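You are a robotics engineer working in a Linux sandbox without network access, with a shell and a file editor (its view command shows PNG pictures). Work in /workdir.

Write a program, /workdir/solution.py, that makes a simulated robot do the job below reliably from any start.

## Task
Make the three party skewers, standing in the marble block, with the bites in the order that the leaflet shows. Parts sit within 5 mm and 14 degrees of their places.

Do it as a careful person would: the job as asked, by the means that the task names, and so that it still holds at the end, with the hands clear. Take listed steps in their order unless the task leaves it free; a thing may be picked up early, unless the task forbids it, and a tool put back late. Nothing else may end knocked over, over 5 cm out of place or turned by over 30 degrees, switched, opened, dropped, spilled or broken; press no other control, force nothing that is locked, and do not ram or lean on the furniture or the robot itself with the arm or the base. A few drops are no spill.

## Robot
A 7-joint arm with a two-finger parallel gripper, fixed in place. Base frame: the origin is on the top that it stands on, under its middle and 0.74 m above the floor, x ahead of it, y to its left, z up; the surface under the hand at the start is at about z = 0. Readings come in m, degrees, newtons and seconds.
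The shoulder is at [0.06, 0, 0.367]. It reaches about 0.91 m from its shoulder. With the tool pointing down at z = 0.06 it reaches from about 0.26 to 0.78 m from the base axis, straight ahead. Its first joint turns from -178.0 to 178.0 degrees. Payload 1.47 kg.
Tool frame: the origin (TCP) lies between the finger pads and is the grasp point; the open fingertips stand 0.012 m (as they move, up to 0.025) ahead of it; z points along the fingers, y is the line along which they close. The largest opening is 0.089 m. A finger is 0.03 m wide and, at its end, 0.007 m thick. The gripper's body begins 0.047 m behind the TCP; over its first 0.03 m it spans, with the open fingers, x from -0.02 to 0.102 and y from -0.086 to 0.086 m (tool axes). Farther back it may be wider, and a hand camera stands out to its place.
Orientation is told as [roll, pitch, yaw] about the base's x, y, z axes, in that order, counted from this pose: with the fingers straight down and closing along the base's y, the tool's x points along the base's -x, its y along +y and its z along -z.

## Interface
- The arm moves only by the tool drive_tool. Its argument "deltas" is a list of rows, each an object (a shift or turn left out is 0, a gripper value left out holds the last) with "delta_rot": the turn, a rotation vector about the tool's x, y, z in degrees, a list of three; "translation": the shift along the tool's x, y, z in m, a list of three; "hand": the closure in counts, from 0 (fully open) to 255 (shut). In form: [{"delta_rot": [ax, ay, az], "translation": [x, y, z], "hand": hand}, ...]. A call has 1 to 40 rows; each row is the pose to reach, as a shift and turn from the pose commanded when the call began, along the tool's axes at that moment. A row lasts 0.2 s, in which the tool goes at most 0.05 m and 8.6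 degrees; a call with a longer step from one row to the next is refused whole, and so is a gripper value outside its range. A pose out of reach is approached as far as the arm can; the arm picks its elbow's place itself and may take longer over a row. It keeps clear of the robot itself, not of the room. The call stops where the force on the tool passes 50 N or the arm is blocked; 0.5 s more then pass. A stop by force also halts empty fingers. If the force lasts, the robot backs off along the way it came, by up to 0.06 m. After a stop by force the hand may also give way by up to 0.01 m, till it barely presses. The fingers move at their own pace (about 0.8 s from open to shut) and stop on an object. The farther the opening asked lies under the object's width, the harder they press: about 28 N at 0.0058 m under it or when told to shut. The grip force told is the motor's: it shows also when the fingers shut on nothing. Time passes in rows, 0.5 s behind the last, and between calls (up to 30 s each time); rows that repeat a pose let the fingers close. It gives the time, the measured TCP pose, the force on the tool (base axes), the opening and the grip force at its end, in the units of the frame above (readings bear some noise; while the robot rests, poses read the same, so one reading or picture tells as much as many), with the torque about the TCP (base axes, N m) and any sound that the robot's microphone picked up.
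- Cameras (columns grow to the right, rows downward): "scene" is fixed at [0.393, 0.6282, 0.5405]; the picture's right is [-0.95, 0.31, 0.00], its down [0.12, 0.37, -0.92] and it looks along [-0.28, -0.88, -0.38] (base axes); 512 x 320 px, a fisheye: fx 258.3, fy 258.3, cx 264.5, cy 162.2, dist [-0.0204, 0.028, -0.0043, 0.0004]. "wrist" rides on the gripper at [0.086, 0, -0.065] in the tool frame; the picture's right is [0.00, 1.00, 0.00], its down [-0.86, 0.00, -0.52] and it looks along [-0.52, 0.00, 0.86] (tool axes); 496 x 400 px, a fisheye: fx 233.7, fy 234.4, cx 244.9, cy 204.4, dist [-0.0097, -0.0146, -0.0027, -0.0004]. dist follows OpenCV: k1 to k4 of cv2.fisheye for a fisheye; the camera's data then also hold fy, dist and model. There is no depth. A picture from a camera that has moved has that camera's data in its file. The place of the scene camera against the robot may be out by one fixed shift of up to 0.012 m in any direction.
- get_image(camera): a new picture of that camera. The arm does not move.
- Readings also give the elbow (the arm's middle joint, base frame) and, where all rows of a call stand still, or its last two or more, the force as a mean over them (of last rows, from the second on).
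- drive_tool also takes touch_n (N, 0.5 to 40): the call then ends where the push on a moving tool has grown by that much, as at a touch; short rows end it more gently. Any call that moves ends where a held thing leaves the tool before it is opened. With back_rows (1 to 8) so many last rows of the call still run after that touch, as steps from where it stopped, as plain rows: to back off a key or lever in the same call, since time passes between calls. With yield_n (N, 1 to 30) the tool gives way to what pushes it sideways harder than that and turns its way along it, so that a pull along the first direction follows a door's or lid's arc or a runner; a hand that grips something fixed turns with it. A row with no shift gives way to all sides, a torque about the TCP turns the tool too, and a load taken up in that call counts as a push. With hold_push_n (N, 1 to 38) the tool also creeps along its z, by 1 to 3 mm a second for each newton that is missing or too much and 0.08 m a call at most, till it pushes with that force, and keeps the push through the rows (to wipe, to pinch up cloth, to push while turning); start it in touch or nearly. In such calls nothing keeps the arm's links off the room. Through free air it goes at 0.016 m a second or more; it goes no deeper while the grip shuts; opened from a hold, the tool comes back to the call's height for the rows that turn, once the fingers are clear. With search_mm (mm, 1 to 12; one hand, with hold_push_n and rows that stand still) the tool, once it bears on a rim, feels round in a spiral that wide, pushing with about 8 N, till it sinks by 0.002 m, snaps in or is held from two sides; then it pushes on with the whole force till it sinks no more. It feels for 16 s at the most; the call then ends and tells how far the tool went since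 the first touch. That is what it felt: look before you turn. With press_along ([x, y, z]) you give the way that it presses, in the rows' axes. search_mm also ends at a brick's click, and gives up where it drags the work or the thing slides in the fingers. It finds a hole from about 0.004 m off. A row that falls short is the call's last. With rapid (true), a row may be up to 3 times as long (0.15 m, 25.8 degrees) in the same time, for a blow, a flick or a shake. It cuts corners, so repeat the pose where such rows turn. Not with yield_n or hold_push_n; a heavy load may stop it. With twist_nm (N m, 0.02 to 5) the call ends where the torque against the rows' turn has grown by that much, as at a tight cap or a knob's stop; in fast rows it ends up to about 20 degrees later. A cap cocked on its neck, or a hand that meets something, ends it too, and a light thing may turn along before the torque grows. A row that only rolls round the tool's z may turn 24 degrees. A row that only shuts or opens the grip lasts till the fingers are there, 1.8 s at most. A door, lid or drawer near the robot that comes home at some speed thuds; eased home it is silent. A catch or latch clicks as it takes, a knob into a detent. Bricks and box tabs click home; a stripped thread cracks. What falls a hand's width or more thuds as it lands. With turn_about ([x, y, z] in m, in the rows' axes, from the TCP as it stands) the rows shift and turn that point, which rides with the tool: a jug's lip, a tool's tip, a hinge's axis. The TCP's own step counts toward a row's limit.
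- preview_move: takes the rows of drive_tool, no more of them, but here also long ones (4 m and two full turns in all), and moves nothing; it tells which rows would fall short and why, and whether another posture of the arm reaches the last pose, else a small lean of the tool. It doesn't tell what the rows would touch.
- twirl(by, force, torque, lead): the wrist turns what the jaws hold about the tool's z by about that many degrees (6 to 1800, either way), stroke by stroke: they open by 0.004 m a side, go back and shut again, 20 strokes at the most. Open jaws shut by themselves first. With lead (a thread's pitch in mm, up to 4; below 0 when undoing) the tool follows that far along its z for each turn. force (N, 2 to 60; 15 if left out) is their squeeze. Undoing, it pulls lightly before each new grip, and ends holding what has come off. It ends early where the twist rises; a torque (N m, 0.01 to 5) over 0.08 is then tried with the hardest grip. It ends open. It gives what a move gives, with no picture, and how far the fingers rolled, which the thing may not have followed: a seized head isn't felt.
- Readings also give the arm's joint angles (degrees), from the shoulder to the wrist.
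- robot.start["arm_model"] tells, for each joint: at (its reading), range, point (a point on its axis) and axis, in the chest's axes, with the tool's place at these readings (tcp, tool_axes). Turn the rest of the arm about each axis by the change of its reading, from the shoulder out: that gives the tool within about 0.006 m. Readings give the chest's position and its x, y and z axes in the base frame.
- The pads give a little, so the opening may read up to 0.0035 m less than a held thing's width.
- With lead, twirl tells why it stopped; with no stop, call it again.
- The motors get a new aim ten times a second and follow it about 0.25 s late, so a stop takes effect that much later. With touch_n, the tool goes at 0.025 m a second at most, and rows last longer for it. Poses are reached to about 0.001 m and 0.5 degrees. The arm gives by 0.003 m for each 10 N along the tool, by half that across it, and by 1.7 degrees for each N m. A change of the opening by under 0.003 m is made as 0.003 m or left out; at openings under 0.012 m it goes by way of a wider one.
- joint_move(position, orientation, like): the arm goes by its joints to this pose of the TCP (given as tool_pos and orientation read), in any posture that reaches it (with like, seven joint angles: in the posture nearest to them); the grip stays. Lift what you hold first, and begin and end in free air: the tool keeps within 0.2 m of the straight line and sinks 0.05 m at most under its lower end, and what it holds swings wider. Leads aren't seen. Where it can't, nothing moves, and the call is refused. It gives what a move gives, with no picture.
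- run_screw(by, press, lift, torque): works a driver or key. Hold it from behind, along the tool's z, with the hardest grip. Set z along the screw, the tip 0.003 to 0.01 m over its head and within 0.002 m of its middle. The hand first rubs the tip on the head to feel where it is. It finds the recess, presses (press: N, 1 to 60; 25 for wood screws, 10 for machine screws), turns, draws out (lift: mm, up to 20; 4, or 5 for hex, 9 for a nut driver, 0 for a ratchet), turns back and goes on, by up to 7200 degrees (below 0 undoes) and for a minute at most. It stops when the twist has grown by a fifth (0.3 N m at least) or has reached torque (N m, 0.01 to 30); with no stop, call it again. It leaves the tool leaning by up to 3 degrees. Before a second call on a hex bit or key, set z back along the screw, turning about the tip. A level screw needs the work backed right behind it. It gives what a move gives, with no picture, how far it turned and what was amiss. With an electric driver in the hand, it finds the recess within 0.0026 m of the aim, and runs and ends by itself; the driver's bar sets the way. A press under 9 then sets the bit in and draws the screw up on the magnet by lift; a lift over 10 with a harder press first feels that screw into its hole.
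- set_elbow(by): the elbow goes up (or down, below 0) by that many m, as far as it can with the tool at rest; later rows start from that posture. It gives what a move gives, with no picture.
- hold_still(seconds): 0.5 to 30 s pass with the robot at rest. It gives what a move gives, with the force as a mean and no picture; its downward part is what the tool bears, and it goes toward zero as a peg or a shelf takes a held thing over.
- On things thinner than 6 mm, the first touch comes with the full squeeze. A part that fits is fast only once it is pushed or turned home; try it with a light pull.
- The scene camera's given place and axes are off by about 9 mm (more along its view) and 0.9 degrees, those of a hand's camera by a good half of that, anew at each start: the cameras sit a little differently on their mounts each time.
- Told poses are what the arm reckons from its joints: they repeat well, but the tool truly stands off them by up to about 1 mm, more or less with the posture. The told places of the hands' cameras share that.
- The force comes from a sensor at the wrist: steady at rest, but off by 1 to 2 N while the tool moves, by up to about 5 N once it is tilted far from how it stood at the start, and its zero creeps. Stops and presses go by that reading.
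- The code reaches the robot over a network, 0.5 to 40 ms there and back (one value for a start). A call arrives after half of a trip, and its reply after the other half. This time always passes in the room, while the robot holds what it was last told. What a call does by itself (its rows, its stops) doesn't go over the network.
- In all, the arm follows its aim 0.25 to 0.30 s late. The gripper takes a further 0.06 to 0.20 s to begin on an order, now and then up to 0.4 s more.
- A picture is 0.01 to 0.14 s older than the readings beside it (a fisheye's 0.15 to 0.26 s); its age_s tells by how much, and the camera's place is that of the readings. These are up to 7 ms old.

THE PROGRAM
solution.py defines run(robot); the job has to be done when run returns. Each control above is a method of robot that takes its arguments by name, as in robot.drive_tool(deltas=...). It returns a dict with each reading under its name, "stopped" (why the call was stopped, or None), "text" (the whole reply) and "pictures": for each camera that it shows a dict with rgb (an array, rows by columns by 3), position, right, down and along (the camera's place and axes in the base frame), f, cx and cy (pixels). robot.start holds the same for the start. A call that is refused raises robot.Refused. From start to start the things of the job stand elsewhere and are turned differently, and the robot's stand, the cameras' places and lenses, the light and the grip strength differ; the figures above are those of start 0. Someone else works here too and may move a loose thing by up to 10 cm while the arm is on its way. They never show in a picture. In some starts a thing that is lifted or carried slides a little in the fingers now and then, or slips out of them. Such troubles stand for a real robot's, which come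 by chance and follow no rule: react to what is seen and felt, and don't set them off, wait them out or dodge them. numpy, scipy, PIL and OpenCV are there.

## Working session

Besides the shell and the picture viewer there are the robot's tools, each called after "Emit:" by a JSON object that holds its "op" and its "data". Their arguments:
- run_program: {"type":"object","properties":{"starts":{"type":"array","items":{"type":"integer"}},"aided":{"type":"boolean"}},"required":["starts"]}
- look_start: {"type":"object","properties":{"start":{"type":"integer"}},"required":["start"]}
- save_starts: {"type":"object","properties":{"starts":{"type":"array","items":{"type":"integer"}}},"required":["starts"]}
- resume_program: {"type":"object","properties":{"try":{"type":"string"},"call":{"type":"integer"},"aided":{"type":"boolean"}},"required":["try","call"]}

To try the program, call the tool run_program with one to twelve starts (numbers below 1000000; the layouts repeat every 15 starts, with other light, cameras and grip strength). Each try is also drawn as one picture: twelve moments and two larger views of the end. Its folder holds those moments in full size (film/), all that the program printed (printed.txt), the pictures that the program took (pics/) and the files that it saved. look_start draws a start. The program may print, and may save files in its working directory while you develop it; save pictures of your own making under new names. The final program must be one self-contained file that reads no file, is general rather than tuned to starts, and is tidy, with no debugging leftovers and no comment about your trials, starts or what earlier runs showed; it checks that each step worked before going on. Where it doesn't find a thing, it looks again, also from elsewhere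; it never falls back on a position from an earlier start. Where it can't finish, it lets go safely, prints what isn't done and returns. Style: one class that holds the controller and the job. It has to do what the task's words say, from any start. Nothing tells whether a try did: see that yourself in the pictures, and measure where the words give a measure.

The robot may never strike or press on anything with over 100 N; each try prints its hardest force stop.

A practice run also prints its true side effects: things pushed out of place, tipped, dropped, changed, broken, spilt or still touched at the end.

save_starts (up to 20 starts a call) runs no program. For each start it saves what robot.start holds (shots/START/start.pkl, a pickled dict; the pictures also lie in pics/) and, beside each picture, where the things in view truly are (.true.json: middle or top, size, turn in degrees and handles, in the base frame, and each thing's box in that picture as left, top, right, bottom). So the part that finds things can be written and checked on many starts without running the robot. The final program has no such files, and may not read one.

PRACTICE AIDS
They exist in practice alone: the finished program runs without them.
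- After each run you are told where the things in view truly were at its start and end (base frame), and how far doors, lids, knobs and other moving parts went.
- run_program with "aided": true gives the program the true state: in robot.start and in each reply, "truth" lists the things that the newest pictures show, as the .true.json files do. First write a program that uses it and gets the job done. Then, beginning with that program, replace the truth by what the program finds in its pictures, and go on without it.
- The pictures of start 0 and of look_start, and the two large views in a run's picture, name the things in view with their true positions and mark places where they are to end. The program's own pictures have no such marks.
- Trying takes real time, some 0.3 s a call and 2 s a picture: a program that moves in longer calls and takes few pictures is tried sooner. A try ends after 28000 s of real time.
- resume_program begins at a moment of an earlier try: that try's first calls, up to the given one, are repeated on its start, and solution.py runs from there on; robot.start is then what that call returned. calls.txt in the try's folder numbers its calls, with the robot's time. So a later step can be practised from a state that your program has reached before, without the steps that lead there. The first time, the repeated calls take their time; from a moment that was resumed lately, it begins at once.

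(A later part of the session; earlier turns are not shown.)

```bash
cd /workdir/dev; cat p2.py
```

```text
class Setback(Exception):
    """A step did not work out; the job looks again and takes it up anew."""


class SkewerMaker:
    """The controller and the job: what is known of the room, how the arm gets about in it, and the steps."""

    def __init__(self, robot):
        self.robot = robot
        model, chest = robot.start["arm_model"], np.array(robot.start["chest position"])
        self.joint_axes = np.array(model["axis"]) / length(model["axis"])[:, None]
        self.joint_points = np.array(model["point"]) + chest
        self.joint_zero, self.joint_range = np.array(model["at"]), np.array(model["range"])
        self.zero_tcp = np.array(model["tcp"]) + chest
        self.zero_axes = Rotation.from_matrix(np.array(model["tool_axes"]).T).as_matrix()
        self.shoulder = self.joint_points[0]
        self.read(robot.start)
        self.aim, self.aim_axes = self.tcp, self.axes
        self.random, self.attempt = np.random.default_rng(0), 0
        self.mount, self.white, self.veins, self.recipe = np.zeros(6), None, None, None
        self.block = self.leaflet = self.holder = self.held = self.last_contact = self.let_go_at = None
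        self.trays, self.loose, self.keep_out, self.ruled_out, self.missed = [], [], [], [], []
        self.skewers = [[], [], []]

    # The room

    def hole(self, slot):
        return self.block.centre + self.block.frame[:, 0] * HOLE_PITCH * (slot - 1)

    def stack_top(self, slot):
        return HOLE_FLOOR + GUARD_TOP + sum(SIZES[kind][1] for kind in self.skewers[slot][1:])

    def seat(self, kind, slot):
        """Where the middle of the next thing for a slot is to end."""
        return self.hole(slot) + UP * ((HOLE_FLOOR if kind == "pick" else self.stack_top(slot)) + SIZES[kind][1] / 2)

    def sockets(self):
        """Where the foot of a pick is that stands in the holder or in a free hole of the block."""
        middle, pitch = self.holder.centre + UP * TRAY_FLOOR, self.holder.frame[:, 0] * HOLDER_PITCH
        free = [self.hole(slot) + UP * HOLE_FLOOR for slot in range(3) if not self.skewers[slot]]
        return np.array([middle - pitch, middle, middle + pitch] + free)

    def floors(self):
        """Boxes whose tops things can lie on, the highest first."""
        parts = [(self.block, BLOCK_HALF, BLOCK_TOP), (self.holder, HOLDER_HALF, HOLDER_TOP)]
        parts += [(tray, TRAY_HALF, TRAY_FLOOR) for tray in self.trays]
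        return [box(part.centre * FLAT, half * FLAT + UP * top, part.frame) for part, half, top in parts if part]

    def rims(self):
        return [box(tray.centre + tray.frame @ (side * way * (TRAY_HALF - 0.004)),
                    TRAY_HALF * (1 - way) + 0.004 * way + UP * TRAY_RIM, tray.frame)
                for tray in self.trays for way in (AHEAD, LEFT) for side in (1, -1)]

    def fixtures(self):
        """Boxes round the robot's stand, the leaflet, the walls and the shelf; an unplaced shelf may be on any side."""
        found = [box([0, 0.0345, 0.085], [0.138, 0.173, 0.017]), box([0, 0.02, 0.035], [0.12, 0.14, 0.04]),
                 box([-0.105, 0.167, 0.5], [0.035, 0.035, 0.5]), box(self.shoulder * [1, 1, 0.7], [0.058, 0.058, 0.18])]
        if self.leaflet:
            foot, flat = self.leaflet.centre, self.leaflet.frame
            slope = flat @ turn(AHEAD, LEAFLET_SLOPE)
            found += [box(foot + slope @ [0, 0.155, -0.029], [0.213, 0.155, 0.03], slope),
                      box(foot + flat @ [0, 0.15, 0.1], [0.22, 0.06, 0.1], flat),
                      box(foot + flat @ [0, 1.195, 0], [3, 1, 2], flat),
                      box(foot + flat @ [1.66, 0, 0], [1, 3, 2], flat),
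                      box(foot + flat @ [0, 0.85, 1.2], [3, 1, 0.5], flat)]
        else:
            found += [box(compass(side) * 1.25 + UP * 1.2, [1, 3, 0.5], turn(UP, side)) for side in range(0, 360, 90)]
        return found

    def skewer_boxes(self, skip=None):
        return [box(self.hole(slot), [half, half, top], self.block.frame)
                for slot in range(3) if self.skewers[slot] and slot is not skip
                for half, top in ((0.004, PICK_TIP), (0.015, self.stack_top(slot)))]

    def obstacles(self, skip=None):
        """Boxes round all that stands in the room but `skip`, a thing or a slot."""
        found = self.fixtures() + self.rims() + self.keep_out + self.skewer_boxes(skip)
        found += [floor for floor in self.floors() if floor[1][2] > TRAY_FLOOR]
        return found + [bounds(thing) for thing in self.loose if thing is not skip]

    # Kinematics and planning

    def forward(self, joints):
        axes, shift = np.tile(np.eye(3), (len(joints), 1, 1)), np.zeros((len(joints), 3))
        points, pivots = [], []
        for j in range(7):
            points.append(axes @ self.joint_points[j] + shift)
            pivots.append(axes @ self.joint_axes[j])
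            axes = axes @ turn(self.joint_axes[j], joints[:, j] - self.joint_zero[j])
            shift = points[-1] - axes @ self.joint_points[j]
        return axes @ self.zero_tcp + shift, axes @ self.zero_axes, np.stack(points, 1), np.stack(pivots, 1)

    def inverse(self, tcp, axes, joints=None):
        """Joint angles for many poses at once, elbow up, and whether each pose is reached."""
        steps = 10
        if joints is None:
            bearing = heading_of(tcp - 0.25 * axes[:, :, 2] - self.shoulder)
            joints, steps = np.tile([0.0, 20, 0, 120, 0, 50, 0], (len(tcp), 1)), 24
            joints[:, 0] = bearing
            joints[:, 6] = wrap(bearing - heading_of(axes[:, :, 1]) - 90)
        for left in range(steps, 0, -1):
            now, now_axes, points, pivots = self.forward(joints)
            error = np.c_[tcp - now, 0.1 * np.cross(now_axes, axes, axis=1).sum(2)]
            effect = np.concatenate([np.cross(pivots, now[:, None] - points), 0.2 * pivots], 2)
            solve = effect @ np.linalg.inv(effect.swapaxes(1, 2) @ effect + 2e-5 * np.eye(6))
            change = -0.3 * (left > 10) * np.radians(joints) * (np.arange(7) == 2)
            change += np.einsum("nij,nj->ni", solve, error - np.einsum("nij,ni->nj", effect, change))
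            change /= np.maximum(1, np.abs(change).max(1) / 0.3)[:, None]
            joints = np.clip(joints + np.degrees(change), *self.joint_range.T)
        return joints, length(error) < 3e-4

    def clearance(self, joints, spheres, obstacles, fingers_low=False):
        """Least distance of the hand and forearm from the table and the obstacles, for many postures."""
        tcp, axes, points, _ = self.forward(joints)
        hand = tcp[:, None] + spheres[..., :3] @ axes.swapaxes(1, 2)
        forearm = np.linspace(points[:, 3], points[:, 4], 4, axis=1)
        gaps = []
        for centres, radii in ((hand, spheres[..., 3]), (forearm, np.array([0.05, 0.055, 0.055, 0.05]))):
            over_table = np.where(fingers_low & (radii < 0.012), 1.0, centres[..., 2] - TRAY_RIM)
            gaps.append((np.minimum(over_table, distance_from(obstacles, centres)) - radii).min(1))
        return np.minimum(*gaps)

    def rate(self, tcp, axes, rise, spheres, skip=None):
        """Cost (infinite if unfit) and upper posture of straight strokes that end at the given poses."""
        upper, reached = self.inverse(tcp + rise, axes)
        cost, joints, obstacles = np.where(reached, 0.0, np.inf), upper.copy(), self.obstacles(skip)
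        spheres = np.broadcast_to(spheres, (len(tcp), *spheres.shape[-2:]))
        for part in (1, 0.8, 0.6, 0.4, 0.2, 0) if np.any(rise) else (0,):
            alive = np.isfinite(cost)
            if not alive.any():
                break
            joints[alive], reached = self.inverse((tcp + rise * part)[alive], axes[alive], joints[alive])
            posture = joints[alive]
            margin = np.minimum(posture - self.joint_range[:, 0], self.joint_range[:, 1] - posture).min(1)
            gap = self.clearance(posture, spheres[alive], obstacles, fingers_low=np.any(rise))
            strain = (np.maximum(25 - margin, 0) / 10) ** 2 + (np.maximum(0.025 - gap, 0) / 0.01) ** 2
            strain += (posture[:, 4] / 80) ** 2 + (posture[:, 2] / 20) ** 2
            strain += (np.maximum(55 - posture[:, 3], 0) / 20) ** 2 + 8 * (gap < 0.003)
            possible = reached & (margin > 6) & (posture[:, 3] > 25) & (gap > (0.0005 if np.any(rise) else 0.015))
            cost[alive] = np.maximum(cost[alive], np.where(possible, strain, np.inf))
        return cost + max(self.attempt - 1, 0) * self.random.uniform(0, 2, len(cost)), upper

    def plan_place(self, kind, slot, grip, tilt):
        """Best attitude and posture for bringing a held thing down at a slot, and how low it can be led.

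        The palm stays over the pick's tip, and the fingers over a cube, which they would turn.
        """
        swings = np.arange(0, 360, 90 if kind == "cheddar" else 15)
        axes = self.block.frame @ attitude(swings, tilt)
        low, height = self.seat(kind, slot)[2], SIZES[kind][1]
        if self.skewers[slot][-1:] == ["cheddar"]:
            fingers = hand_spheres(0)
            low = max(low, self.stack_top(slot) - ((fingers[:, :3] - grip) @ axes[0, 2] - fingers[:, 3]).min())
        if kind != "pick" and abs(grip[0] + (grip[2] - PALM) * np.tan(np.radians(tilt))) < 0.03:
            low = max(low, PICK_TIP - (grip[2] - PALM - 0.006) / np.cos(np.radians(tilt)))
        top = (BLOCK_TOP + 0.04 if kind == "pick" else PICK_TIP + 0.024) + height / 2
        for low in np.linspace(low, low if kind == "pick" else max(low, PICK_TIP - height), 3):
            cost, joints = self.rate(self.hole(slot) + UP * low - axes @ grip, axes, UP * (top - low),
                                     hand_spheres(SIZES[kind][0] + 0.012), slot)
            if cost.min() < 12:
                break
        cost += np.abs(wrap(swings - 90, 180)) / 20
        best = cost.argmin()
        return Record(cost=cost[best], axes=axes[best], joints=joints[best], low=low)

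    @staticmethod
    def grasp(thing, axes, hold, floors):
        """A way of holding a thing, as deep as the table lets the fingers go, and what it costs (infinite if it slips).

        `grip` is the thing's middle in tool axes, `tilt` its lean in the hand, or None if it lies askew there.
        """
        kind, (tilt, twist), rise = thing.kind, seating(thing, axes), axes[2]
        across = -0.007 * np.clip(rise[0] / 0.5, -1, 1) if hold.across is None else hold.across
        spot, by_handle = thing.centre + thing.frame[:, 2] * hold.along, hold.along < GUARD_TOP - PICK_LENGTH / 2
        dip = min(spot[2] - floor_height(floors, spot) - 0.0018, hold.dip)
        depth = max(FINGERTIP + (dip - FINGER_HALF_WIDTH * abs(rise[0]) - across * rise[0]) / rise[2], 0.015)
        width = np.ptp(shape(kind)[0][2 if by_handle else 0] @ thing.frame.T @ axes[:, 1])
        grasp = Record(axes=axes, grip=[across, 0, depth] - axes.T @ thing.frame[:, 2] * hold.along,
                       opening=width + hold.play, squeeze=SQUEEZES[kind], tilt=None, cost=DETOUR + 10)
        if by_handle and twist < 8:
            grasp.squeeze = HANDLE_WIDTH / 2
        elif twist < (8 if kind in ("pick", "tomato", "mozzarella") else 16):
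            tilts = PICK_TILTS if kind == "pick" else BITE_TILTS
            grasp.tilt = tilt
            grasp.cost = twist / 2 + np.interp(tilt, list(tilts), list(tilts.values()), DETOUR, DETOUR)
        elif twist > 59 and kind != "pick":
            grasp.squeeze = SIZES[kind][1] - 0.0028
        elif kind in ROUND or kind == "cheddar" and upright(thing):
            grasp.squeeze += width - SIZES[kind][0]
        else:
            grasp.cost = np.inf
        caught_aslant = kind == "pick" and dip >= 0.004 and abs(rise[0]) * FINGER_HALF_WIDTH <= dip + 0.003
        if depth > FINGERTIP + 0.0005 and not caught_aslant:
            grasp.cost = np.inf
        return grasp

    def snags(self, thing, shifts, room):
        """Whether each of these shifts brings a thing nearer to a skewer than `room`, and nearer than it is now."""
        gaps = distance_from(self.skewer_boxes(), np.linspace(thing.centre, thing.centre + shifts))
        return gaps.min(0) < np.minimum(gaps[0], room) - 0.002

    def plan_grasp(self, thing, slot):
        """The best way to take a thing, or None; a detour costs extra, and so does a way like one that has missed."""
        best, places, floors = Record(cost=np.inf), {}, self.floors()
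        headings = heading_of(thing.frame[:, 1]) + np.arange(0, 360, 15)
        for hold, lean in product(PICK_HOLDS if thing.kind == "pick" else BITE_HOLDS, GRASP_LEANS):
            limit = best.cost - hold.cost - 2
            grasps = [self.grasp(thing, axes, hold, floors) for axes in attitude(headings, lean) if limit > 0]
            grasps = [grasp for grasp in grasps if grasp.cost < limit]
            if not grasps:
                continue
            axes = np.array([grasp.axes for grasp in grasps])
            tcp = np.array([thing.centre - grasp.axes @ grasp.grip for grasp in grasps])
            hands = np.array([hand_spheres(grasp.opening) for grasp in grasps])
            strains, postures = self.rate(tcp, axes, -0.06 * axes[:, :, 2], hands, thing)
            strains[self.snags(thing, -0.06 * axes[:, :, 2], SIZES[thing.kind][0] / 2 + 0.004)] = np.inf
            for place, pose in self.missed:
                strains += DETOUR * (length(tcp - place) < 0.03) * ((axes * pose).sum((1, 2)) > 2.7)
            for grasp, strain, joints in zip(grasps, strains, postures):
                if np.isfinite(strain) and grasp.cost < DETOUR:
                    key = (grasp.tilt, hold.across, hold.along)
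                    place = places[key] = places.get(key) or self.plan_place(thing.kind, slot, grasp.grip, grasp.tilt)
                    grasp.cost += min(place.cost + np.abs(joints - place.joints).max() / 150, DETOUR)
                grasp.cost += strain + hold.cost
                if grasp.cost < best.cost:
                    best = altered(grasp, joints=joints, rise=-0.06 * grasp.axes[:, 2])
        return best if np.isfinite(best.cost) else None

    def plan_push(self, bite, side):
        """A stroke of the shut fingers between two skewers that slides a bite there to one edge of the block."""
        frame, hand, way = self.block.frame, hand_spheres(0), side * self.block.frame[:, 1]
        along, across, up = (bite.centre - self.block.centre) @ frame
        run = BLOCK_HALF[1] - 0.005 - side * across
        if abs(along) > HOLE_PITCH or up < BLOCK_TOP or run < 0.004 or self.snags(bite, way * run, 0.01):
            return None
        rolls, swings = np.array(list(product(range(-54, 55, 6), (0, 180)))).T
        axes = frame @ turn(AHEAD, rolls) @ attitude(swings, 0)
        spheres, radii = hand[:, :3] @ axes.swapaxes(1, 2), hand[:, 3]
        heights = BLOCK_TOP + 0.0035 - (spheres[..., 2] - radii).min(1)
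        above = np.maximum(spheres[..., 2] + heights[:, None] - 2 * up + BLOCK_TOP, 0)
        leads = np.where(above < radii, spheres @ way + np.sqrt(np.abs(radii ** 2 - above ** 2)), -1).max(1)
        leads += np.ptp(np.vstack(shape(bite.kind)[0]) @ bite.frame.T @ way) / 2
        gap = self.block.centre + frame @ [np.copysign(HOLE_PITCH / 2, along), across, 0]
        starts, rises = gap - np.outer(leads + 0.006, way) + np.outer(heights, UP), -0.06 * axes[:, :, 2]
        stroke = way * (run + 0.006)
        cost, joints = self.rate(starts, axes, rises, hand)
        cost += self.rate(starts + stroke, axes, -stroke, hand)[0] + 600 * run
        best = cost.argmin()
        plan = Record(cost=cost[best], joints=joints[best], start=starts[best], rise=rises[best], stroke=stroke,
                      goal=altered(bite, centre=bite.centre + way * run))
        return plan if np.isfinite(plan.cost) else None

    def plan_set_down(self):
        """Where and how to put the held thing down in the open, on a tray and upright if that can be done, or None."""
        held = self.held
        spots = [patch(tray.centre, tray.frame, (0.06, 0.09), 0.03) for tray in self.trays]
        spots.append(patch(self.block.centre - 0.11 * self.leaflet.frame[:, 1], self.leaflet.frame, (0.09, 0.03), 0.03))
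        spots = np.vstack([spot.reshape(-1, 3) for spot in spots])
        spots[:, 2] = floor_height(self.floors(), spots)
        space = distance_from(self.obstacles(), spots + UP * 0.01)
        awkward = np.abs(length((spots - self.shoulder) * FLAT) - 0.42) * 20
        awkward += 200 * np.maximum(0.055 - space, 0) + 3 * (spots[:, 2] == 0)
        spots, headings = spots[awkward.argsort()[:8]], np.arange(0, 360, 15)
        poses = [turn(UP, headings) @ held.taken_with] + [attitude(headings, lean) for lean in (0, 30)]
        if held.tilt is not None and held.kind != "pick":
            poses = [attitude(headings, lean) for lean in np.clip(held.tilt, [-50, -38], [50, 38])] + poses
        for axes in poses:
            frame, fingers = axes[0] @ held.in_hand, hand_spheres(self.opening)
            height = max(-(np.vstack(shape(held.kind)[0]) @ frame[2]).min(),
                         0.001 - ((fingers[:, :3] - held.grip) @ axes[0, 2] - fingers[:, 3]).min())
            centres, axes = np.repeat(spots + UP * height, len(axes), 0), np.tile(axes, (len(spots), 1, 1))
            cost, joints = self.rate(centres - axes @ held.grip, axes, UP * 0.06, hand_spheres(self.opening + 0.014))
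            afresh = attitude(heading_of(axes @ held.in_hand[:, 2]), -38)
            later, _ = self.rate(centres + UP * 0.02, afresh, UP * 0.06, fingers)
            best = (cost + np.minimum(later, 15) + np.arange(len(cost)) / 100).argmin()
            if cost[best] < 15:
                return Record(centre=centres[best], axes=axes[best], joints=joints[best])
        return None

    def load_spheres(self):
        """Spheres round the hand and what it holds, in tool axes, with room for a pick to slide down."""
        spheres, held = hand_spheres(self.opening), self.held
        if held is None:
            return spheres
        if held.kind == "pick":
            rod = [(*(held.grip + held.in_hand[:, 2] * along), 0.009) for along in np.arange(-0.086, 0.07, 0.0149)]
            return np.vstack([spheres, rod])
        return np.vstack([spheres, [*held.grip, SIZES[held.kind][0] / 2]])

    def waypoints(self, ends):
        """Two postures, and others that a way between them might pass: higher, nearer the base or in between."""
        tcp, axes, _, _ = self.forward(ends)
        lifts, pulls = np.array([(0.05, 0), (0.1, 0), (0.16, 0), (0.03, 0.3), (0.1, 0.3), (0.16, 0.5), (0.25, 1)]).T
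        stops = list(ends)
        for end, place, pose in zip(ends, tcp, axes):
            comfort = self.shoulder * FLAT + compass(heading_of(place - self.shoulder)) * 0.38 + UP * place[2]
            places = place + np.outer(pulls, comfort - place) + np.outer(np.minimum(lifts, HIGHEST - place[2]), UP)
            joints, reached = self.inverse(places, np.tile(pose, (len(places), 1, 1)), np.tile(end, (len(places), 1)))
            stops += list(joints[reached])
        between = np.linspace(*ends, 5)[1:-1]
        places, poses, _, _ = self.forward(between)
        joints, reached = self.inverse(places * FLAT + np.linspace(*tcp, 5)[1:-1] * UP, poses, between)
        folded = [[0, lean, 0, bend, 0, 180 + lean - bend, 0] for lean, bend in ((5, 140), (-10, 130), (-5, 115))]
        return np.vstack([stops, joints[reached], ends.mean(0) * [1, 0, 0, 0, 0, 0, 1] + folded])

    def route(self, goal):
        """Postures that lead to `goal` through free air, or None."""
        spheres, obstacles = self.load_spheres(), self.obstacles()
        ends = np.array([self.joints, goal])
        tcp, end_gaps, stops = self.forward(ends)[0], self.clearance(ends, spheres, obstacles), self.waypoints(ends)
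        effort = np.abs(stops[:, None] - stops).max(2) + 20
        checked = set()
        while True:
            way = self.cheapest(effort)
            legs = [leg for leg in zip(way, way[1:]) if leg not in checked] if way else []
            if not legs:
                return way and list(stops[way[1:]])
            for a, b in legs:
                path = np.linspace(stops[a], stops[b], int(np.abs(stops[b] - stops[a]).max() / 1.5) + 2)
                places = self.forward(path)[0]
                wanted = np.min([gap - 0.002 + 0.1 * length(places - end) for gap, end in zip(end_gaps, tcp)], 0)
                gaps = self.clearance(path, spheres, obstacles)
                lack = (np.minimum(wanted, 0.025) - gaps).max()
                unfit = lack > 0.012 or gaps.min() < min(0.006, end_gaps.min() - 0.002)
                effort[a, b] += np.inf if unfit else 2e4 * max(lack, 0)
                checked.add((a, b))

    @staticmethod
    def cheapest(effort):
        """The cheapest chain of stops from stop 0 to stop 1."""
        _, before = dijkstra(effort, indices=0, return_predecessors=True)
        way = [1]
        while before[way[0]] >= 0:
            way.insert(0, before[way[0]])
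        return way if way[0] == 0 else None

    # Motion

    def read(self, reply):
        self.stopped = reply.get("stopped")
        self.tcp = np.array(reply["tool_pos"])
        self.axes = Rotation.from_euler("xyz", reply["orientation"], degrees=True).as_matrix() @ TOOL_DOWN
        self.joints = np.array(reply["joint angles"])
        self.opening, self.grip_force = reply["grip_width"], reply["gripper_force"]

    def release(self):
        """Note that the held thing leaves the hand here."""
        self.last_contact = self.let_go_at = self.tcp + self.axes @ self.held.grip
        self.held, self.ruled_out = None, []

    def feel_grip(self):
        """Raise a setback if the fingers have closed to where the held thing should keep them from."""
        held = self.held
        if held and (self.opening < 0.002 or self.opening < held.squeeze + 0.0007 and self.grip_force < 1):
            self.release()
            if held.kind == "pick":
                self.keep_out = [box(self.last_contact * FLAT, [0.08, 0.08, BLOCK_TOP + PICK_LENGTH])]
            raise Setback(f"the {held.kind} is not in the fingers")

    def false_alarm(self):
        """Whether the last move was stopped for a lost load that is still there."""
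        if not self.stopped or "left the tool" not in self.stopped:
            return False
        self.aim, self.aim_axes = self.tcp, self.axes
        self.read(self.robot.hold_still(seconds=1.0))
        self.feel_grip()
        return True

    def drive(self, tcp, axes=None, step=0.02, **stops):
        """Move along a straight line and tell whether the end was reached."""
        axes = self.aim_axes if axes is None else axes
        for _ in range(4):
            shift = self.aim_axes.T @ (tcp - self.aim)
            spin = Rotation.from_matrix(self.aim_axes.T @ axes).as_rotvec(degrees=True)
            count = int(np.clip(np.ceil(max(length(shift) / step, length(spin) / 6)), 1, 39))
            rows = [{"translation": (shift * k / count).tolist(), "delta_rot": (spin * k / count).tolist()}
                    for k in range(1, count + 1)]
            self.read(self.robot.drive_tool(deltas=rows + rows[-1:], **stops))
            if not self.false_alarm():
                break
        arrived = not self.stopped and length(self.tcp - tcp) < 0.004
        part = 1 if arrived else np.clip((self.tcp - self.aim) @ (tcp - self.aim) / (shift @ shift + 1e-12), 0, 1)
        self.aim = self.aim + part * (tcp - self.aim)
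        self.aim_axes = self.aim_axes @ Rotation.from_rotvec(part * spin, degrees=True).as_matrix()
        if length(self.aim - self.tcp) > 0.004:
            self.aim, self.aim_axes = self.tcp, self.axes
        self.feel_grip()
        return arrived

    def set_opening(self, width):
        counts = int(np.clip(round(255 * (1 - width / FULL_OPENING)), 0, 255))
        self.read(self.robot.drive_tool(deltas=[{"hand": counts}]))

    def swing(self, joints, splits=3):
        """One leg by the joints; a leg that the robot refuses is done in shorter parts."""
        (tcp,), (axes,), _, _ = self.forward(joints[None])
        orientation = Rotation.from_matrix(axes @ TOOL_DOWN).as_euler("xyz", degrees=True)
        pose = {"position": tcp.tolist(), "orientation": orientation.tolist(), "like": joints.tolist()}
        try:
            for _ in range(4):
                self.read(self.robot.joint_move(**pose))
                if not self.false_alarm():
                    break
        except self.robot.Refused:
            short = np.abs(joints - self.joints).max() < 30
            if splits and not short:
                self.swing((self.joints + joints) / 2, splits - 1)
                self.swing(joints, splits - 1)
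            elif not (short and self.drive(tcp, axes)):
                raise Setback("the arm does not get there")
            return
        if self.stopped or length(self.tcp - tcp) > 0.01:
            self.aim, self.aim_axes = self.tcp, self.axes
            raise Setback(self.stopped or "the arm fell short")
        self.aim, self.aim_axes = tcp, axes
        self.feel_grip()

    def travel(self, goal):
        """Go to a posture round all that is known to stand in the way, in legs so straight that none is cut short."""
        stops = self.route(goal)
        if not stops:
            raise Setback("there is no free way")
        for stop in stops:
            path = self.forward(np.linspace(self.joints, stop))[0]
            bow = length((path - np.linspace(path[0], path[-1])) / GREATEST_BOW).max()
            for joints in np.linspace(self.joints, stop, int(np.sqrt(bow)) + 2)[1:]:
                self.swing(joints)
```

```bash
cd /workdir/dev; sed -n 1,300p p3.py
```

```text
    # Looking

    def view_of(self, picture):
        spheres = hand_spheres(self.opening)
        spheres = spheres[spheres[:, 0] < 0.04]
        return make_view(picture, self.mount, np.c_[self.tcp + spheres[:, :3] @ self.axes.T, spheres[:, 3]])

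    def look(self):
        self.read(self.robot.hold_still(seconds=0.5))
        self.feel_grip()
        return self.view_of(self.robot.get_image(camera="wrist")["pictures"]["wrist"])

    def look_at(self, point, distance, headings, tilts, lowest=0.0):
        """A picture of a point from the handiest of the given sides, or None if the arm reaches none."""
        headings, ranks, scales = np.array(list(product(headings, range(len(tilts)), (1, 1.3)))).T
        axes = attitude(headings, np.take(tilts, np.int32(ranks)))
        tcp = point - axes @ CAMERA_IN_TOOL - axes @ CAMERA_SIGHT * distance * scales[:, None]
        tcp[:, 2] = np.clip(tcp[:, 2], lowest, HIGHEST)
        cost, joints = self.rate(tcp, axes, np.zeros(3), self.load_spheres())
        screens = self.fixtures() + self.floors() + self.skewer_boxes()
        screens = [screen for screen in screens if distance_from([screen], point) > 0.005]
        hidden = distance_from(screens, np.linspace(point, tcp + axes @ CAMERA_IN_TOOL, 50)[2:]).min(0) < 0.005
        cost += np.abs(joints - self.joints).max(1) / 100 + ranks + 20 * (scales - 1) + 6 * hidden
        for best in cost.argsort()[:4]:
            if np.isfinite(cost[best]) and self.route(joints[best]):
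                self.travel(joints[best])
                return self.look()
        return None

    def look_round(self, point, distance, sides, tilts, lowest=0.0):
        """Pictures of a point from those of the sides that the arm reaches."""
        views = [self.look_at(point, distance, fan(side, 15, 30), tilts, lowest) for side in sides]
        return [view for view in views if view]

    def block_heading(self):
        return heading_of(self.block.frame[:, 0])

    def look_at_block(self, side, distance, tilts):
        headings = fan(self.block_heading() + side, 20, 35)
        return self.look_at(self.block.centre + UP * BLOCK_TOP, distance, headings, tilts)

    def set_block(self, block):
        """Note the block's place, its first hole on the left as the leaflet shows it."""
        about_face = self.leaflet and block.frame[:, 0] @ self.leaflet.frame[:, 0] < 0
        self.block = block_at(block.centre, block.frame @ turn(UP, 180 if about_face else 0))

    def find_kit(self):
        """Find the block and both trays, turning round on the spot if need be; the leaflet stands behind them."""
        view, spot, trays = self.look(), self.aim * FLAT + UP * SURVEY_HEIGHT, []
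        self.drive(spot)
        for swing in (0, 120, 240, 60, 180, 300):
            if swing:
                sides = fan(heading_of(-self.axes[:, 1]) + swing, 20)
                view = self.look_at(spot * FLAT, 0.4, sides, (10,), SURVEY_HEIGHT) or view
            block = find_block(view, view.eye + 0.3 * view.axes[:, 2], 0.4)
            if block.support < 0.3:
                continue
            self.set_block(block)
            sides = self.block_heading() + swing + np.array([90, -90, 75, -75, 105, -105])
            view = self.look_at(self.block.centre, 0.4, sides, (20, 10), SURVEY_HEIGHT - 0.01) or view
            block = find_block(view, block.centre, 0.3)
            if block.support < 0.45:
                continue
            for tray in find_trays(view, block):
                trays = [tray] + [other for other in trays if length(other.centre - tray.centre) > 0.25][:1]
            if len(trays) == 2:
                middle, row = (trays[0].centre + trays[1].centre) / 2, trays[1].centre - trays[0].centre
                frame = turn(UP, heading_of(row * np.sign(np.cross(row, middle)[2])))
                self.leaflet = Record(kind="leaflet", centre=middle + frame @ [0, 0.175, 0.003], frame=frame)
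                self.trays, self.white = trays, np.mean([tray.colour for tray in trays], 0)
                self.keep_out = [box(tray.centre, TRAY_HALF + UP * PICK_TIP, tray.frame) for tray in trays]
                self.set_block(block)
                return view
        raise Setback("the block and the trays are not in sight")

    def calibrate(self, overview):
        """Learn how the camera sits on the hand by viewing the block from several sides."""
        views, sightings = [], []
        stations = ((270, 0, 0.2), (270, 35, 0.17), (180, 15, 0.2), (90, 0, 0.2), (90, -25, 0.2), (0, 15, 0.2))
        for side, tilt, distance in ((None, 0, 0), *stations):
            view = overview if side is None else self.look_at_block(side, distance, (tilt, tilt + 12))
            block = view and find_block(view, self.block.centre, 0.12)
            if block and block.support > 0.45:
                self.set_block(block)
                views.append(view)
                sightings.append(Record(kind="block", centre=block.centre, frame=self.block.frame))
        if len(views) < 4:
            raise Setback("the block is not seen from enough sides")
        rough, _, _ = solve_mount(views, sightings)
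        views = [mounted(view, rough) for view in views]
        leeways = on_table(0.015, 2), on_table(0.002, 1, 0.003)
        sightings = [fit_twice([view], block_at(seen.centre, seen.frame), *leeways)
                     for view, seen in zip(views, sightings)]
        fine, block, misses = solve_mount(views, sightings)
        if np.sum(misses < 0.8) < max(4, len(views) - 1):
            raise Setback("the views of the block disagree")
        self.mount = self.mount + rough + fine
        self.set_block(block)
        self.veins = np.median([veins_of(mounted(view, fine), self.block) for view in views], 0)
        return mounted(overview, rough + fine)

    def read_leaflet(self, overview):
        views, costs = [overview], 0
        for side, distance in ((-90, 0.22), (-70, 0.19), (-110, 0.19), (-90, 0.28)):
            panel = self.leaflet.centre + self.leaflet.frame @ turn(AHEAD, LEAFLET_SLOPE) @ [0.05, 0.075, 0]
            view = self.look_at(panel, distance, fan(heading_of(self.leaflet.frame[:, 0]) + side, 15, 30), (-20, -10))
            if view is None:
                continue
            views.append(view)
            middles = [self.leaflet.centre + self.leaflet.frame[:, 0] * shift for shift in (-0.03, 0, 0.03)]
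            guesses = [fit(views, altered(self.leaflet, centre=middle), on_table(0.03, 7)) for middle in middles]
            leaflet = max(guesses, key=lambda guess: guess.support)
            leaflet = fit(views, leaflet, on_table(0.01, 2, 0.004))
            seen = read_recipe(view, leaflet) if leaflet.support > 0.55 else None
            if seen is not None:
                self.leaflet, costs = leaflet, costs + seen
                recipe, lead = best_recipe(costs)
                if recipe and lead > 0.025:
                    return recipe
        raise Setback("the leaflet cannot be read")

    def resting(self, view, spot, kind, frame):
        """A bite where the line of sight through a spot first meets something to rest on."""
        height = SIZES[kind][1 if frame[2, 2] > 0.5 else 0] / 2
        for floor in self.floors() + [box([0, 0, 0], [9, 9, 0])]:
            top = floor[1][2]
            centre = view.eye + (spot - view.eye) * (top + height - view.eye[2]) / (spot - view.eye)[2]
            if distance_from([floor], centre * FLAT) <= 0:
                return Record(kind=kind, centre=centre, frame=frame)

    def identify(self, view, spot):
        """The bite, upright or else lying, that fits a spot in a picture best, or None."""
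        solids = [floor for floor in self.floors() if floor[1][2] > TRAY_FLOOR]
        misfits, guesses = colour_misfit(view, spot, self.white, solids), []
        kinds = [kind for kind in misfits if misfits[kind] < min(5, min(misfits.values()) + 2.5)]
        for lean, kind in product((0, 90), kinds):
            if lean and any(bite.likeness > 0.6 for bite in guesses):
                break
            yaws = (0, 45, 90, 135) if lean else (0, 30, 60) if kind == "cheddar" else (0,)
            for yaw in yaws:
                bite = self.resting(view, spot, kind, turn(UP, yaw) @ turn(LEFT, lean))
                bite = fit([view], bite, on_table(0.008, 25 if len(yaws) > 1 else 0))
                misfit = colour_misfit(view, bite.centre + UP * 0.005, self.white, solids)[kind]
                unusual = lean / 1500 + 0.12 * (floor_height(solids, bite.centre) > 0)
                bite.likeness = bite.support - 0.05 * misfit - unusual
                if distance_from(solids, bite.centre) > 0.005:
                    guesses.append(bite)
        return max(guesses, key=lambda bite: bite.likeness, default=None)

    def note_bites(self, view, reach=0.25):
        """Note the loose bites that a picture shows clearly, and return the doubtful ones, the best first."""
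        picks = [bounds(thing) for thing in self.loose if thing.kind == "pick"]
        screens, doubtful = self.fixtures() + self.skewer_boxes() + picks, []
        for spot in find_spots(view, reach, self.floors()[:1]):
            in_sight = distance_from(screens, np.linspace(spot, view.eye, 80)).min() > 0
            bite = self.identify(view, spot) if in_sight else None
            if bite is None or any(length((bite.centre - place) * FLAT) < 0.015 for place in self.ruled_out):
                continue
            known = [thing for thing in self.loose if length((bite.centre - thing.centre) * FLAT) < 0.018]
            if known:
                if known[0].kind not in (bite.kind, "pick") and bite.likeness > known[0].likeness:
                    vars(known[0]).update(vars(bite))
            elif bite.likeness > 0.45 and upright(bite):
                self.loose.append(bite)
            elif bite.likeness > 0.2:
                doubtful.append(bite)
        return sorted(doubtful, key=lambda bite: -bite.likeness)

    def note_picks(self, view):
        for foot in self.sockets()[:3]:
            pick = Record(kind="pick", centre=foot + UP * PICK_LENGTH / 2, frame=np.eye(3), likeness=1.0)
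            pick = fit([view], pick, on_table(0.006))
            if pick.support > 0.31 and all(length(pick.centre - known.centre) > 0.018 for known in self.loose):
                self.loose.append(pick)

    def stray_pick(self, views, around, earlier=()):
        """The likeliest pick round a place; of the known ones only `earlier` counts."""
        screens = self.fixtures() + self.rims() + self.skewer_boxes()
        screens += [bounds(thing) for thing in self.loose if all(thing is not pick for pick in earlier)]
        screens += [box(self.holder.centre, HOLDER_HALF + [0.01, 0.006, 0.04], self.holder.frame)]
        return find_pick(views, around, self.white, self.floors(), self.sockets(), screens, earlier)

    def look_at_holder(self):
        across = heading_of(self.holder.frame[:, 1]) + np.array([0, 180, -25, 25, 155, 205])
        return self.look_at(self.holder.centre + UP * 0.04, 0.25, across, (5, -10, 15), PICK_TIP + 0.047)

    def take_stock(self):
        """Find the holder and all that lies on the trays."""
        views = [self.look_at(tray.centre, 0.32, ALL_SIDES, (20, 30, 10), PICK_TIP + 0.05) for tray in self.trays]
        if None in views:
            raise Setback("a tray cannot be viewed")
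        self.trays = [fit_twice([view], tray, on_table(0.03, 4), on_table(0.005, 1))
                      for view, tray in zip(views, self.trays)]
        holder = find_holder(views, self.trays)
        if holder.support < 0.4:
            raise Setback("the picks' holder is not in sight")
        self.holder, self.loose, self.ruled_out = holder, [], []
        view = self.look_at_holder()
        if view:
            self.holder = fit(views + [view], holder, on_table(0.005, 2))
            self.note_picks(view)
        for view in views:
            self.note_bites(view)
        if self.lacking("pick") <= 0:
            self.keep_out = []
        for kind in ["pick", *COLOURS]:
            self.search(kind)

    def survey(self):
        overview = self.calibrate(self.find_kit())
        self.recipe = self.read_leaflet(overview)
        self.take_stock()

    def lacking(self, kind):
        """How many things of a kind are neither on a skewer nor known to lie somewhere."""
        known = sum(self.skewers, []) + [thing.kind for thing in self.loose]
        return (3 if kind == "pick" else 2) - known.count(kind)

    def sightings(self, kind, place):
        """Look at a place, note what is clear to see there, and return what might be a thing of a kind."""
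        if kind == "pick":
            sides = heading_of(self.shoulder - place) + np.array([-60, 60, 180])
            views = self.look_round(place + UP * 0.03, 0.3, sides, (-5, 5), 0.225)
            pick = views and self.stray_pick(views, place)
            return [pick] if pick and pick.likeness > 0.18 else []
        distance, lowest = (0.24, 0) if self.attempt > 1 and self.attempt % 2 == 0 else (0.32, PICK_TIP + 0.05)
        view = self.look_at(place, distance, ALL_SIDES, (20, 30, 10, 0, 45, -15), lowest)
        return [bite for bite in self.note_bites(view) if bite.kind == kind][:2] if view else []

    def search(self, kind):
        """Look over the table for what is lacking of a kind, outward from where it was last."""
        if self.lacking(kind) <= 0:
            return
        self.ready_fingers(FULL_OPENING - 0.02)
        view = self.look_at_holder() if kind == "pick" else None
        if view:
            self.note_picks(view)
        for thing in sorted(self.loose, key=lambda thing: thing.likeness):
            if self.lacking(thing.kind) < 0:
                self.inspect(thing)
        last = self.block.centre if self.last_contact is None else self.last_contact * FLAT
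        places = np.array(list(product((-0.52, -0.27, 0, 0.27, 0.5), (-0.42, -0.25, -0.08, 0.1), (0,))))
        places += self.random.uniform(-0.05, 0.05, places.shape)
        places = (self.leaflet.centre + places @ self.leaflet.frame.T) * FLAT
        places = [place for place in places if distance_from(self.fixtures(), place + UP * 0.05) > 0.01]
        for place in [last] + sorted(places, key=lambda place: length(place - last)):
            if self.lacking(kind) <= 0:
                break
            for thing in self.sightings(kind, place):
                if self.lacking(kind) > 0:
                    self.loose.append(thing)
                    if self.inspect(thing) is None:
                        self.ruled_out.append(thing.centre)
        self.keep_out = []

    def inspect(self, thing):
        """Measure a thing from close by and return the pictures; forget it and return None if it is not there."""
        if thing.kind == "pick":
            views, found = self.inspect_pick(thing)
        else:
            views, found = self.inspect_bite(thing)
        others = [other for other in self.loose if other is not thing]
        if found is None or any(length(other.centre - found.centre) < 0.01 for other in others):
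            self.forget(thing)
            return None
        vars(thing).update(vars(found))
        return views

    def inspect_pick(self, pick):
        if upright(pick) and length((pick.centre - self.sockets()[:3]) * FLAT).min() < 0.008:
            view = self.look_at_holder()
            found = fit([view], pick, on_table(0.006)) if view else pick
            return [view] if view else [], found if found.support > 0.27 else None
        sides = heading_of(pick.frame[:, 1]) + np.arange(0, 360, 90)
        views = self.look_round(pick.centre, 0.22, sides, (-10, 0, 10, 25, 40), 0.2 * upright(pick))
        found = self.stray_pick(views, pick.centre, [pick]) if len(views) > 1 else pick
        return views, found if found.likeness > 0.25 and found.support > 0.33 else None

    def inspect_bite(self, bite):
        """A bite that does not show its bore from above is viewed from all round."""
        view = self.look_at(bite.centre, 0.2, ALL_SIDES, (25, 15, 35, 0, 50, -15))
        if view is None:
            return [], bite if bite.likeness > 0.45 else None
        self.note_bites(view, 0.12)
        found = self.identify(view, bite.centre)
        if found is None or found.likeness < 0.2:
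            return [view], None
        if upright(found) and found.likeness > 0.4 and bore_shade([view], found, UP[None])[0] > 0.3:
            return [view], found
        self.ready_fingers(FULL_OPENING - 0.02)
        sides = heading_of(found.frame[:, 0]) + np.arange(0, 360, 90)
        views = [view] + self.look_round(found.centre, 0.18, sides, (-25, -15, -5, 5))
        found = find_attitude(views, found)
        if abs(found.frame[2, 2]) > 0.96:
            level = turn(UP, heading_of(found.frame[:, 1]))
            found = fit(views, self.resting(view, found.centre, found.kind, level), on_table(0.003, 30))
        bore_seen = bore_shade(views, found, found.frame[None, :, 2])[0] > 0.25
        return views, found if found.support > (0.3 if bore_seen else 0.45) else None
```

```bash
cd /workdir/dev; sed -n 300,600p p3.py; cat tail.py; cat t_q7.py; cat lg.py
```

```text
    def find_block_again(self):
        """Find the block from above after it has been moved, and measure it from two sides."""
        self.keep_out = [box(self.block.centre, BLOCK_HALF + [0.1, 0.1, PICK_TIP], self.block.frame)]
        self.drive(self.aim * FLAT + UP * max(self.aim[2], 0.31 if self.held and self.held.kind == "pick" else 0.23))
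        view = self.look_at(self.block.centre, 0.36, ALL_SIDES, (20, 10), self.aim[2])
        block = view and match_block(view, self.block, self.veins, 0.13, 46)
        if not block or block.likeness < 0.2:
            raise Setback("the block is not in sight")
        self.set_block(block)
        self.keep_out = []
        views = [self.look_at_block(side, 0.25, (0, 10, 20)) for side in (90, -90)]
        self.set_block(fit([view] + [view for view in views if view], self.block, on_table(0.003, 1.5)))

    def shows_block(self, view):
        """Whether enough of the block's top is in a picture to tell its place."""
        top = patch(self.block.centre + UP * BLOCK_TOP, self.block.frame, BLOCK_HALF[:2], 0.005)
        return sample(view.free, project(view, top)).mean() > 0.2

    def block_stays(self, view):
        """Whether a picture shows the block where it is thought to be, judged across the line of sight."""
        sight = self.block.centre + UP * BLOCK_TOP - view.eye
        shift = match_block(view, self.block, self.veins, 0.04, 0).centre - self.block.centre
        return length(np.cross(shift, sight)) < 0.0033 * length(sight)

    def sees_in_place(self, kind, slot):
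        """Look at a skewer from the side, and tell whether the next thing for it is on its seat."""
        for sides in ([90, -90, 60, -60, 120, -120], [60, -60, 45, -45], [120, -120, 135, -135], ALL_SIDES):
            headings = self.block_heading() + np.array(sides)
            self.skewers[slot].append(kind)
            try:
                view = self.look_at(self.hole(slot) + UP * 0.07, 0.22, headings, (-15, -5, 5))
            finally:
                self.skewers[slot].pop()
            if view and not self.block_stays(view):
                self.find_block_again()
            elif view:
                thing = Record(kind=kind, centre=self.seat(kind, slot), frame=self.block.frame)
                thing = fit([view], thing, on_table(0.003, 20 if kind == "cheddar" else 0, 0.003))
                if thing.support > (0.31 if kind == "pick" else 0.42):
                    return True
        return False

    # Handling

    def forget(self, thing):
        self.loose = [other for other in self.loose if other is not thing]

    def confirm(self, thing, views, reach):
        """Measure a thing anew; if the newest picture does not show it, it has to be searched for."""
        found = fit(views, thing, leeway_of(thing, reach))
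        least = 0.31 if thing.kind != "pick" else 0.2 if upright(thing) else 0.1
        if fit(views[-1:], found, on_table(0.0015)).support < least:
            self.forget(thing)
            self.last_contact = thing.centre
            raise Setback(f"the {thing.kind} is not where it was")
        thing.centre, thing.frame = found.centre, found.frame if upright(thing) else leaning(found.frame[:, 2])

    def remoteness(self, thing):
        """Near things are taken first, those found out of reach last, and after some setbacks any."""
        out_of_reach = any(length(thing.centre - place) < 0.03 for place in self.ruled_out)
        chance = 0.1 * max(self.attempt - 2, 0) * self.random.random()
        return length(thing.centre - self.block.centre) + out_of_reach + chance

    def push_clear(self, bite, slot, views):
        """Slide a bite from between the skewers to where it can be taken, and tell whether there is such a place."""
        plans = [self.plan_push(bite, side) for side in (1, -1)]
        plans = [plan for plan in plans if plan and self.plan_grasp(plan.goal, slot)]
        if not plans:
            return False
        plan = min(plans, key=lambda plan: plan.cost)
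        self.loose.append(bite)
        self.ready_fingers(0)
        self.travel(plan.joints)
        self.confirm(bite, views + [self.look()], 0.003)
        if self.drive(plan.start, step=0.005, touch_n=3):
            self.drive(plan.start + plan.stroke, step=0.003, touch_n=3)
            bite.centre = plan.goal.centre + self.aim - plan.start - plan.stroke
            self.drive(plan.start, step=0.006)
        self.drive(plan.start + plan.rise)
        return True

    def take(self, kind, slot):
        self.search(kind)
        thing = min((thing for thing in self.loose if thing.kind == kind), key=self.remoteness, default=None)
        if thing is None:
            raise Setback(f"no {kind} is in sight")
        views = self.inspect(thing)
        if views is None or thing.kind != kind:
            self.last_contact = thing.centre
            raise Setback(f"the {kind} is not where it was")
        plan = self.plan_grasp(thing, slot)
        if plan is None:
            self.forget(thing)
            self.last_contact = thing.centre
            if kind != "pick" and self.push_clear(thing, slot, views):
                raise Setback(f"the {kind} lay too close to the skewers")
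            self.ruled_out.append(thing.centre)
            raise Setback(f"the {kind} cannot be reached")
        self.ready_fingers(plan.opening)
        self.travel(plan.joints)
        views.append(self.look())
        facing = heading_of(thing.frame[:, 1])
        self.confirm(thing, views, 0.004)
        axes = turn(UP, heading_of(thing.frame[:, 1]) - facing) @ plan.axes
        goal = thing.centre - axes @ plan.grip
        if not upright(thing):
            self.drive(goal + plan.rise, axes)
        if not self.drive(goal, axes, step=0.006, touch_n=4):
            if length(self.tcp - goal) > 0.003:
                self.missed.append((goal, axes))
                self.drive(goal + plan.rise)
                raise Setback(f"the fingers do not get to the {kind}")
            self.drive(self.aim + UP * 0.001)
        try:
            self.confirm(thing, views + [self.look()], 0.002)
            self.set_opening(plan.squeeze)
            self.forget(thing)
            tilt = plan.tilt if plan.tilt is None or upright(thing) else seating(thing, axes)[0]
            self.held = altered(thing, squeeze=plan.squeeze, tilt=tilt, taken_with=axes,
                                grip=self.axes.T @ (thing.centre - self.tcp) * [1, 0, 1],
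                                in_hand=axes.T @ thing.frame if tilt is None else attitude(0, tilt).T)
            self.feel_grip()
        except Setback:
            self.set_opening(plan.opening)
            self.drive(goal + plan.rise)
            raise
        self.drive(self.aim + (UP * 0.055 if kind == "pick" and upright(thing) else plan.rise), step=0.012)

    def set_down(self):
        """Put the held thing down where it can be taken afresh, and let go."""
        held, plan = self.held, self.plan_set_down()
        if plan is None:
            raise Setback(f"there is no room to put the {held.kind} down")
        self.travel(plan.joints)
        self.drive(plan.centre - plan.axes @ held.grip - UP * 0.003 * (held.kind == "pick"), step=0.005, touch_n=2)
        self.release()
        self.set_opening(self.opening + 0.014)
        self.drive(self.aim + UP * (0.1 if held.kind == "pick" else 0.06))
        if held.kind == "pick":
            self.keep_out = [box(plan.centre * FLAT, [0.01, 0.01, PICK_TIP])]

    def check_load(self, view, far):
        """How far the held thing has slid up in the fingers: a little either way, or by about `far` if that shows."""
        held = self.held
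        centre, frame = self.tcp + self.axes @ held.grip, self.axes @ held.in_hand
        leeway = np.c_[[0.01 * UP, 0.001 * self.axes[:, 1]], np.zeros((2, 3))]
        near, off = (fit([view], altered(held, centre=centre + UP * shift, frame=frame), leeway, pull=0.025)
                     for shift in (0, far))
        least = 0.22 if held.kind == "pick" else 0.3
        found = off if off.support > max(near.support, least) + 0.06 else near
        return found.centre[2] - centre[2] if found.support > least else 0.0

    def hover(self, slot):
        """Bring the held thing over its slot, make sure of the block's place, and return the plan and a picture."""
        held = self.held
        for just_measured in (False, True, True):
            plan = held.tilt is not None and self.plan_place(held.kind, slot, held.grip, held.tilt)
            if not plan or not np.isfinite(plan.cost):
                raise Setback(f"the {held.kind} has to be taken another way")
            self.travel(plan.joints)
            view = self.look()
            if self.block_stays(view) if self.shows_block(view) else just_measured:
                return plan, view
            self.find_block_again()
        raise Setback("the block is not where it should be")

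    def feel_way_in(self, over, entry, low, spacing, pace):
        """Go down at spots round `over` till the load goes well in, and tell how far it passed the height `entry`."""
        ways, depths = np.array([np.cross(self.aim_axes[:, 1], UP), self.aim_axes[:, 1]]) * spacing, []
        for probe in PROBES:
            spot = over + probe @ ways
            self.drive(spot + UP * (entry + 0.008), touch_n=6)
            self.drive(spot + UP * low, step=pace, touch_n=3)
            depths.append(entry - (self.tcp - over)[2])
            if depths[-1] > WELL_IN:
                return depths[-1]
            self.drive(spot + UP * (entry + 0.008))
        return np.median(depths)

    def foot_swing(self, slid):
        """How far the foot of the held pick has swung aside, given how far the pick has slid up in the fingers."""
        held, pivot, view = self.held, self.axes[:, 1], self.look()
        pick = altered(held, centre=self.tcp + self.axes @ held.grip + UP * slid, frame=self.axes @ held.in_hand)
        arm = pick.centre - self.tcp - 0.015 * self.axes[:, 2]
        found = fit([view], pick, [0.1 * np.r_[np.cross(pivot, arm), pivot], np.r_[0.001 * pivot, 0, 0, 0]])
        return found.centre - pick.centre - (found.frame - pick.frame)[:, 2] * PICK_LENGTH / 2

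    def place(self, slot):
        """Stand the held pick in its hole or thread the held bite, and let go."""
        held, kind = self.held, self.held.kind
        plan, view = self.hover(slot)
        slid = min(self.check_load(view, -0.018 if kind == "pick" else 0), 0.002)
        held.grip = held.grip + plan.axes.T @ UP * slid
        over, half = self.hole(slot) - plan.axes @ held.grip, SIZES[kind][1] / 2
        if kind == "pick":
            hole = fit([view], Record(kind="hole", centre=self.hole(slot), frame=np.eye(3)), on_table(0.004), pull=0.02)
            over += (hole.centre - self.hole(slot)) / 2 * (hole.support > 0.45)
            stroke = BLOCK_TOP + half, plan.low + min(slid, 0) - 0.005, 0.002, 0.002
            depth = self.feel_way_in(over, *stroke)
            if depth <= WELL_IN:
                depth = self.feel_way_in(over - self.foot_swing(depth) * FLAT, *stroke)
        else:
            depth = self.feel_way_in(over, PICK_TIP + half, plan.low, 0.0026, 0.005)
        if depth <= WELL_IN:
            raise Setback(f"the {kind} does not go in")
        view = self.look()
        pushed_back = kind != "pick" and self.check_load(view, 0.018) > max(depth - WELL_IN, 0.008)
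        if pushed_back or self.shows_block(view) and not self.block_stays(view):
            raise Setback(f"the {kind} is not seen to be in")
        self.release()
        self.set_opening(0.024 if kind == "pick" else SIZES[kind][0] + 0.012)
        self.rise()

    def rise(self):
        """Go straight up till the fingers and their load are over the picks' tips, if they are near the block."""
        spheres = self.load_spheres()
        lack = PICK_TIP + 0.012 - (self.tcp[2] + spheres[:, :3] @ self.axes[2] - spheres[:, 3]).min()
        if self.held and self.held.kind == "pick":
            lack -= PICK_TIP - BLOCK_TOP - 0.012
        if lack > 0 and self.block and length((self.tcp - self.block.centre) * FLAT) < 0.13:
            self.drive(self.aim + UP * lack)

    def ready_fingers(self, width):
        """Set the empty fingers' opening where no skewer can be between or beside them."""
        self.rise()
        self.set_opening(width)

    # The job

    def tried(self, action, *arguments):
        """Whether an action went through without a setback; a picture that makes no sense counts as one."""
        try:
            action(*arguments)
        except (Setback, self.robot.Refused, ValueError, cv2.error) as setback:
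            print(f"Setback: {setback}")
            return False
        return True

    def advance(self, kind, slot):
        """Bring one thing to its place from whatever state the last attempt has left."""
        self.rise()
        if self.held:
            self.set_down()
        if self.let_go_at is None or length((self.let_go_at - self.hole(slot)) * FLAT) > 0.03:
            if self.attempt % 4 == 3:
                self.find_block_again()
                self.take_stock()
            self.take(kind, slot)
            self.place(slot)
        seated = self.sees_in_place(kind, slot)
        self.let_go_at = None
        if not seated:
            raise Setback(f"the {kind} is not on its seat")
        self.skewers[slot].append(kind)
        self.last_contact, self.keep_out, self.missed = None, [], []

    def empty_hand(self):
        """Be rid of a load that has no place to go; if it cannot be set down properly, lower it till it touches."""
        self.rise()
        if self.held and not self.tried(self.set_down) and self.held:
            self.drive(self.aim * FLAT + UP * FINGERTIP, step=0.005, touch_n=2)
            self.release()
            self.set_opening(self.opening + 0.014)
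            self.drive(self.aim * FLAT + UP * 0.25)

    def withdraw(self):
        """Take the hand well clear of the skewers."""
        sides = self.block_heading() + np.r_[fan(90, 20), fan(-90, 20)]
        if self.look_at(self.block.centre + UP * 0.08, 0.33, sides, (-10, 0, 10), PICK_TIP + 0.11) is None:
            self.drive(self.aim * FLAT + UP * SURVEY_HEIGHT)

    def persist(self, attempts, action, *arguments):
        for self.attempt in range(attempts):
            if self.tried(action, *arguments):
                return True
        return False

    def work(self):
        if not self.persist(4, self.survey):
            print("Not done: the things for the job were not found.")
            return
        orders = [("pick", *order) for order in self.recipe]
        for layer, slot in product(range(5), range(3)):
            if len(self.skewers[slot]) == layer and not self.persist(ATTEMPTS, self.advance, orders[slot][layer], slot):
                self.persist(3, self.empty_hand)
        self.persist(3, self.withdraw)
        for slot, order in enumerate(orders):
            missing = order[len(self.skewers[slot]):]
            state = f"not done, it lacks {', '.join(missing)}" if missing else ", ".join(order[1:])
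            print(f"Skewer {slot + 1}: {state}")


def run(robot):
    SkewerMaker(robot).work()
from lg import *
L=load(sys.argv[1]); ims=[]
for i in eval(sys.argv[2]):
    l=L[i]; v=W(l); t=[t for t in l['truth'] if 'block' in t['name']][0]
    b=find_block(v,l['block'].centre if l['block'] else np.array(t['centre']),0.12)
    print(i,l['tag'],'sup %.2f'%b.support,'err',np.round((b.centre-np.array(t['centre'])*FLAT)*1000,1),round(wrap(heading_of(b.frame[:,0])-t['yaw'],180),1), l['pic'].get('age_s'),[round(l['pic'][k],1) for k in('f','fy','cx','cy')])
    im=cv2.resize(np.uint8(v.rgb[:,:,::-1]),None,fx=2,fy=2)
    for p in outline(v,b)[1]: cv2.circle(im,tuple(np.int32(2*p+0.5).tolist()),1,(0,255,255),-1)
    ims.append(im)
if len(sys.argv)>3: show(ims[:4],2)
from vv import *
import glob
def load(run):
    L=pickle.load(open(glob.glob('/workdir/runs/%s/log.pkl'%run)[0],'rb'))
    return L
def W(l,mount=None):
    p,R=pose(l); h=hand_spheres(l['last']['grip_width']); h=h[h[:,0]<0.04]; h[:,:3]=p+h[:,:3]@R.T
    pic=dict(l['pic']); pic['position']=np.array(pic['position']); pic['rgb']=cv2.imdecode(pic['rgb'],1)
    v=make_view(pic,l['mount'] if mount is None else mount,h); v.truth=l['truth']; return v
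exec(open('/workdir/dev/p2.py').read()+open('/workdir/dev/p3.py').read())
_ST=pickle.load(open('/workdir/shots/0/start.pkl','rb'))
def maker(l):
    m=SkewerMaker(Record(start=_ST))
    for k in('mount','white','block','leaflet','holder','trays','skewers'): setattr(m,k,l[k])
    m.loose=list(l['loose']); m.read(l['last']); return m
```

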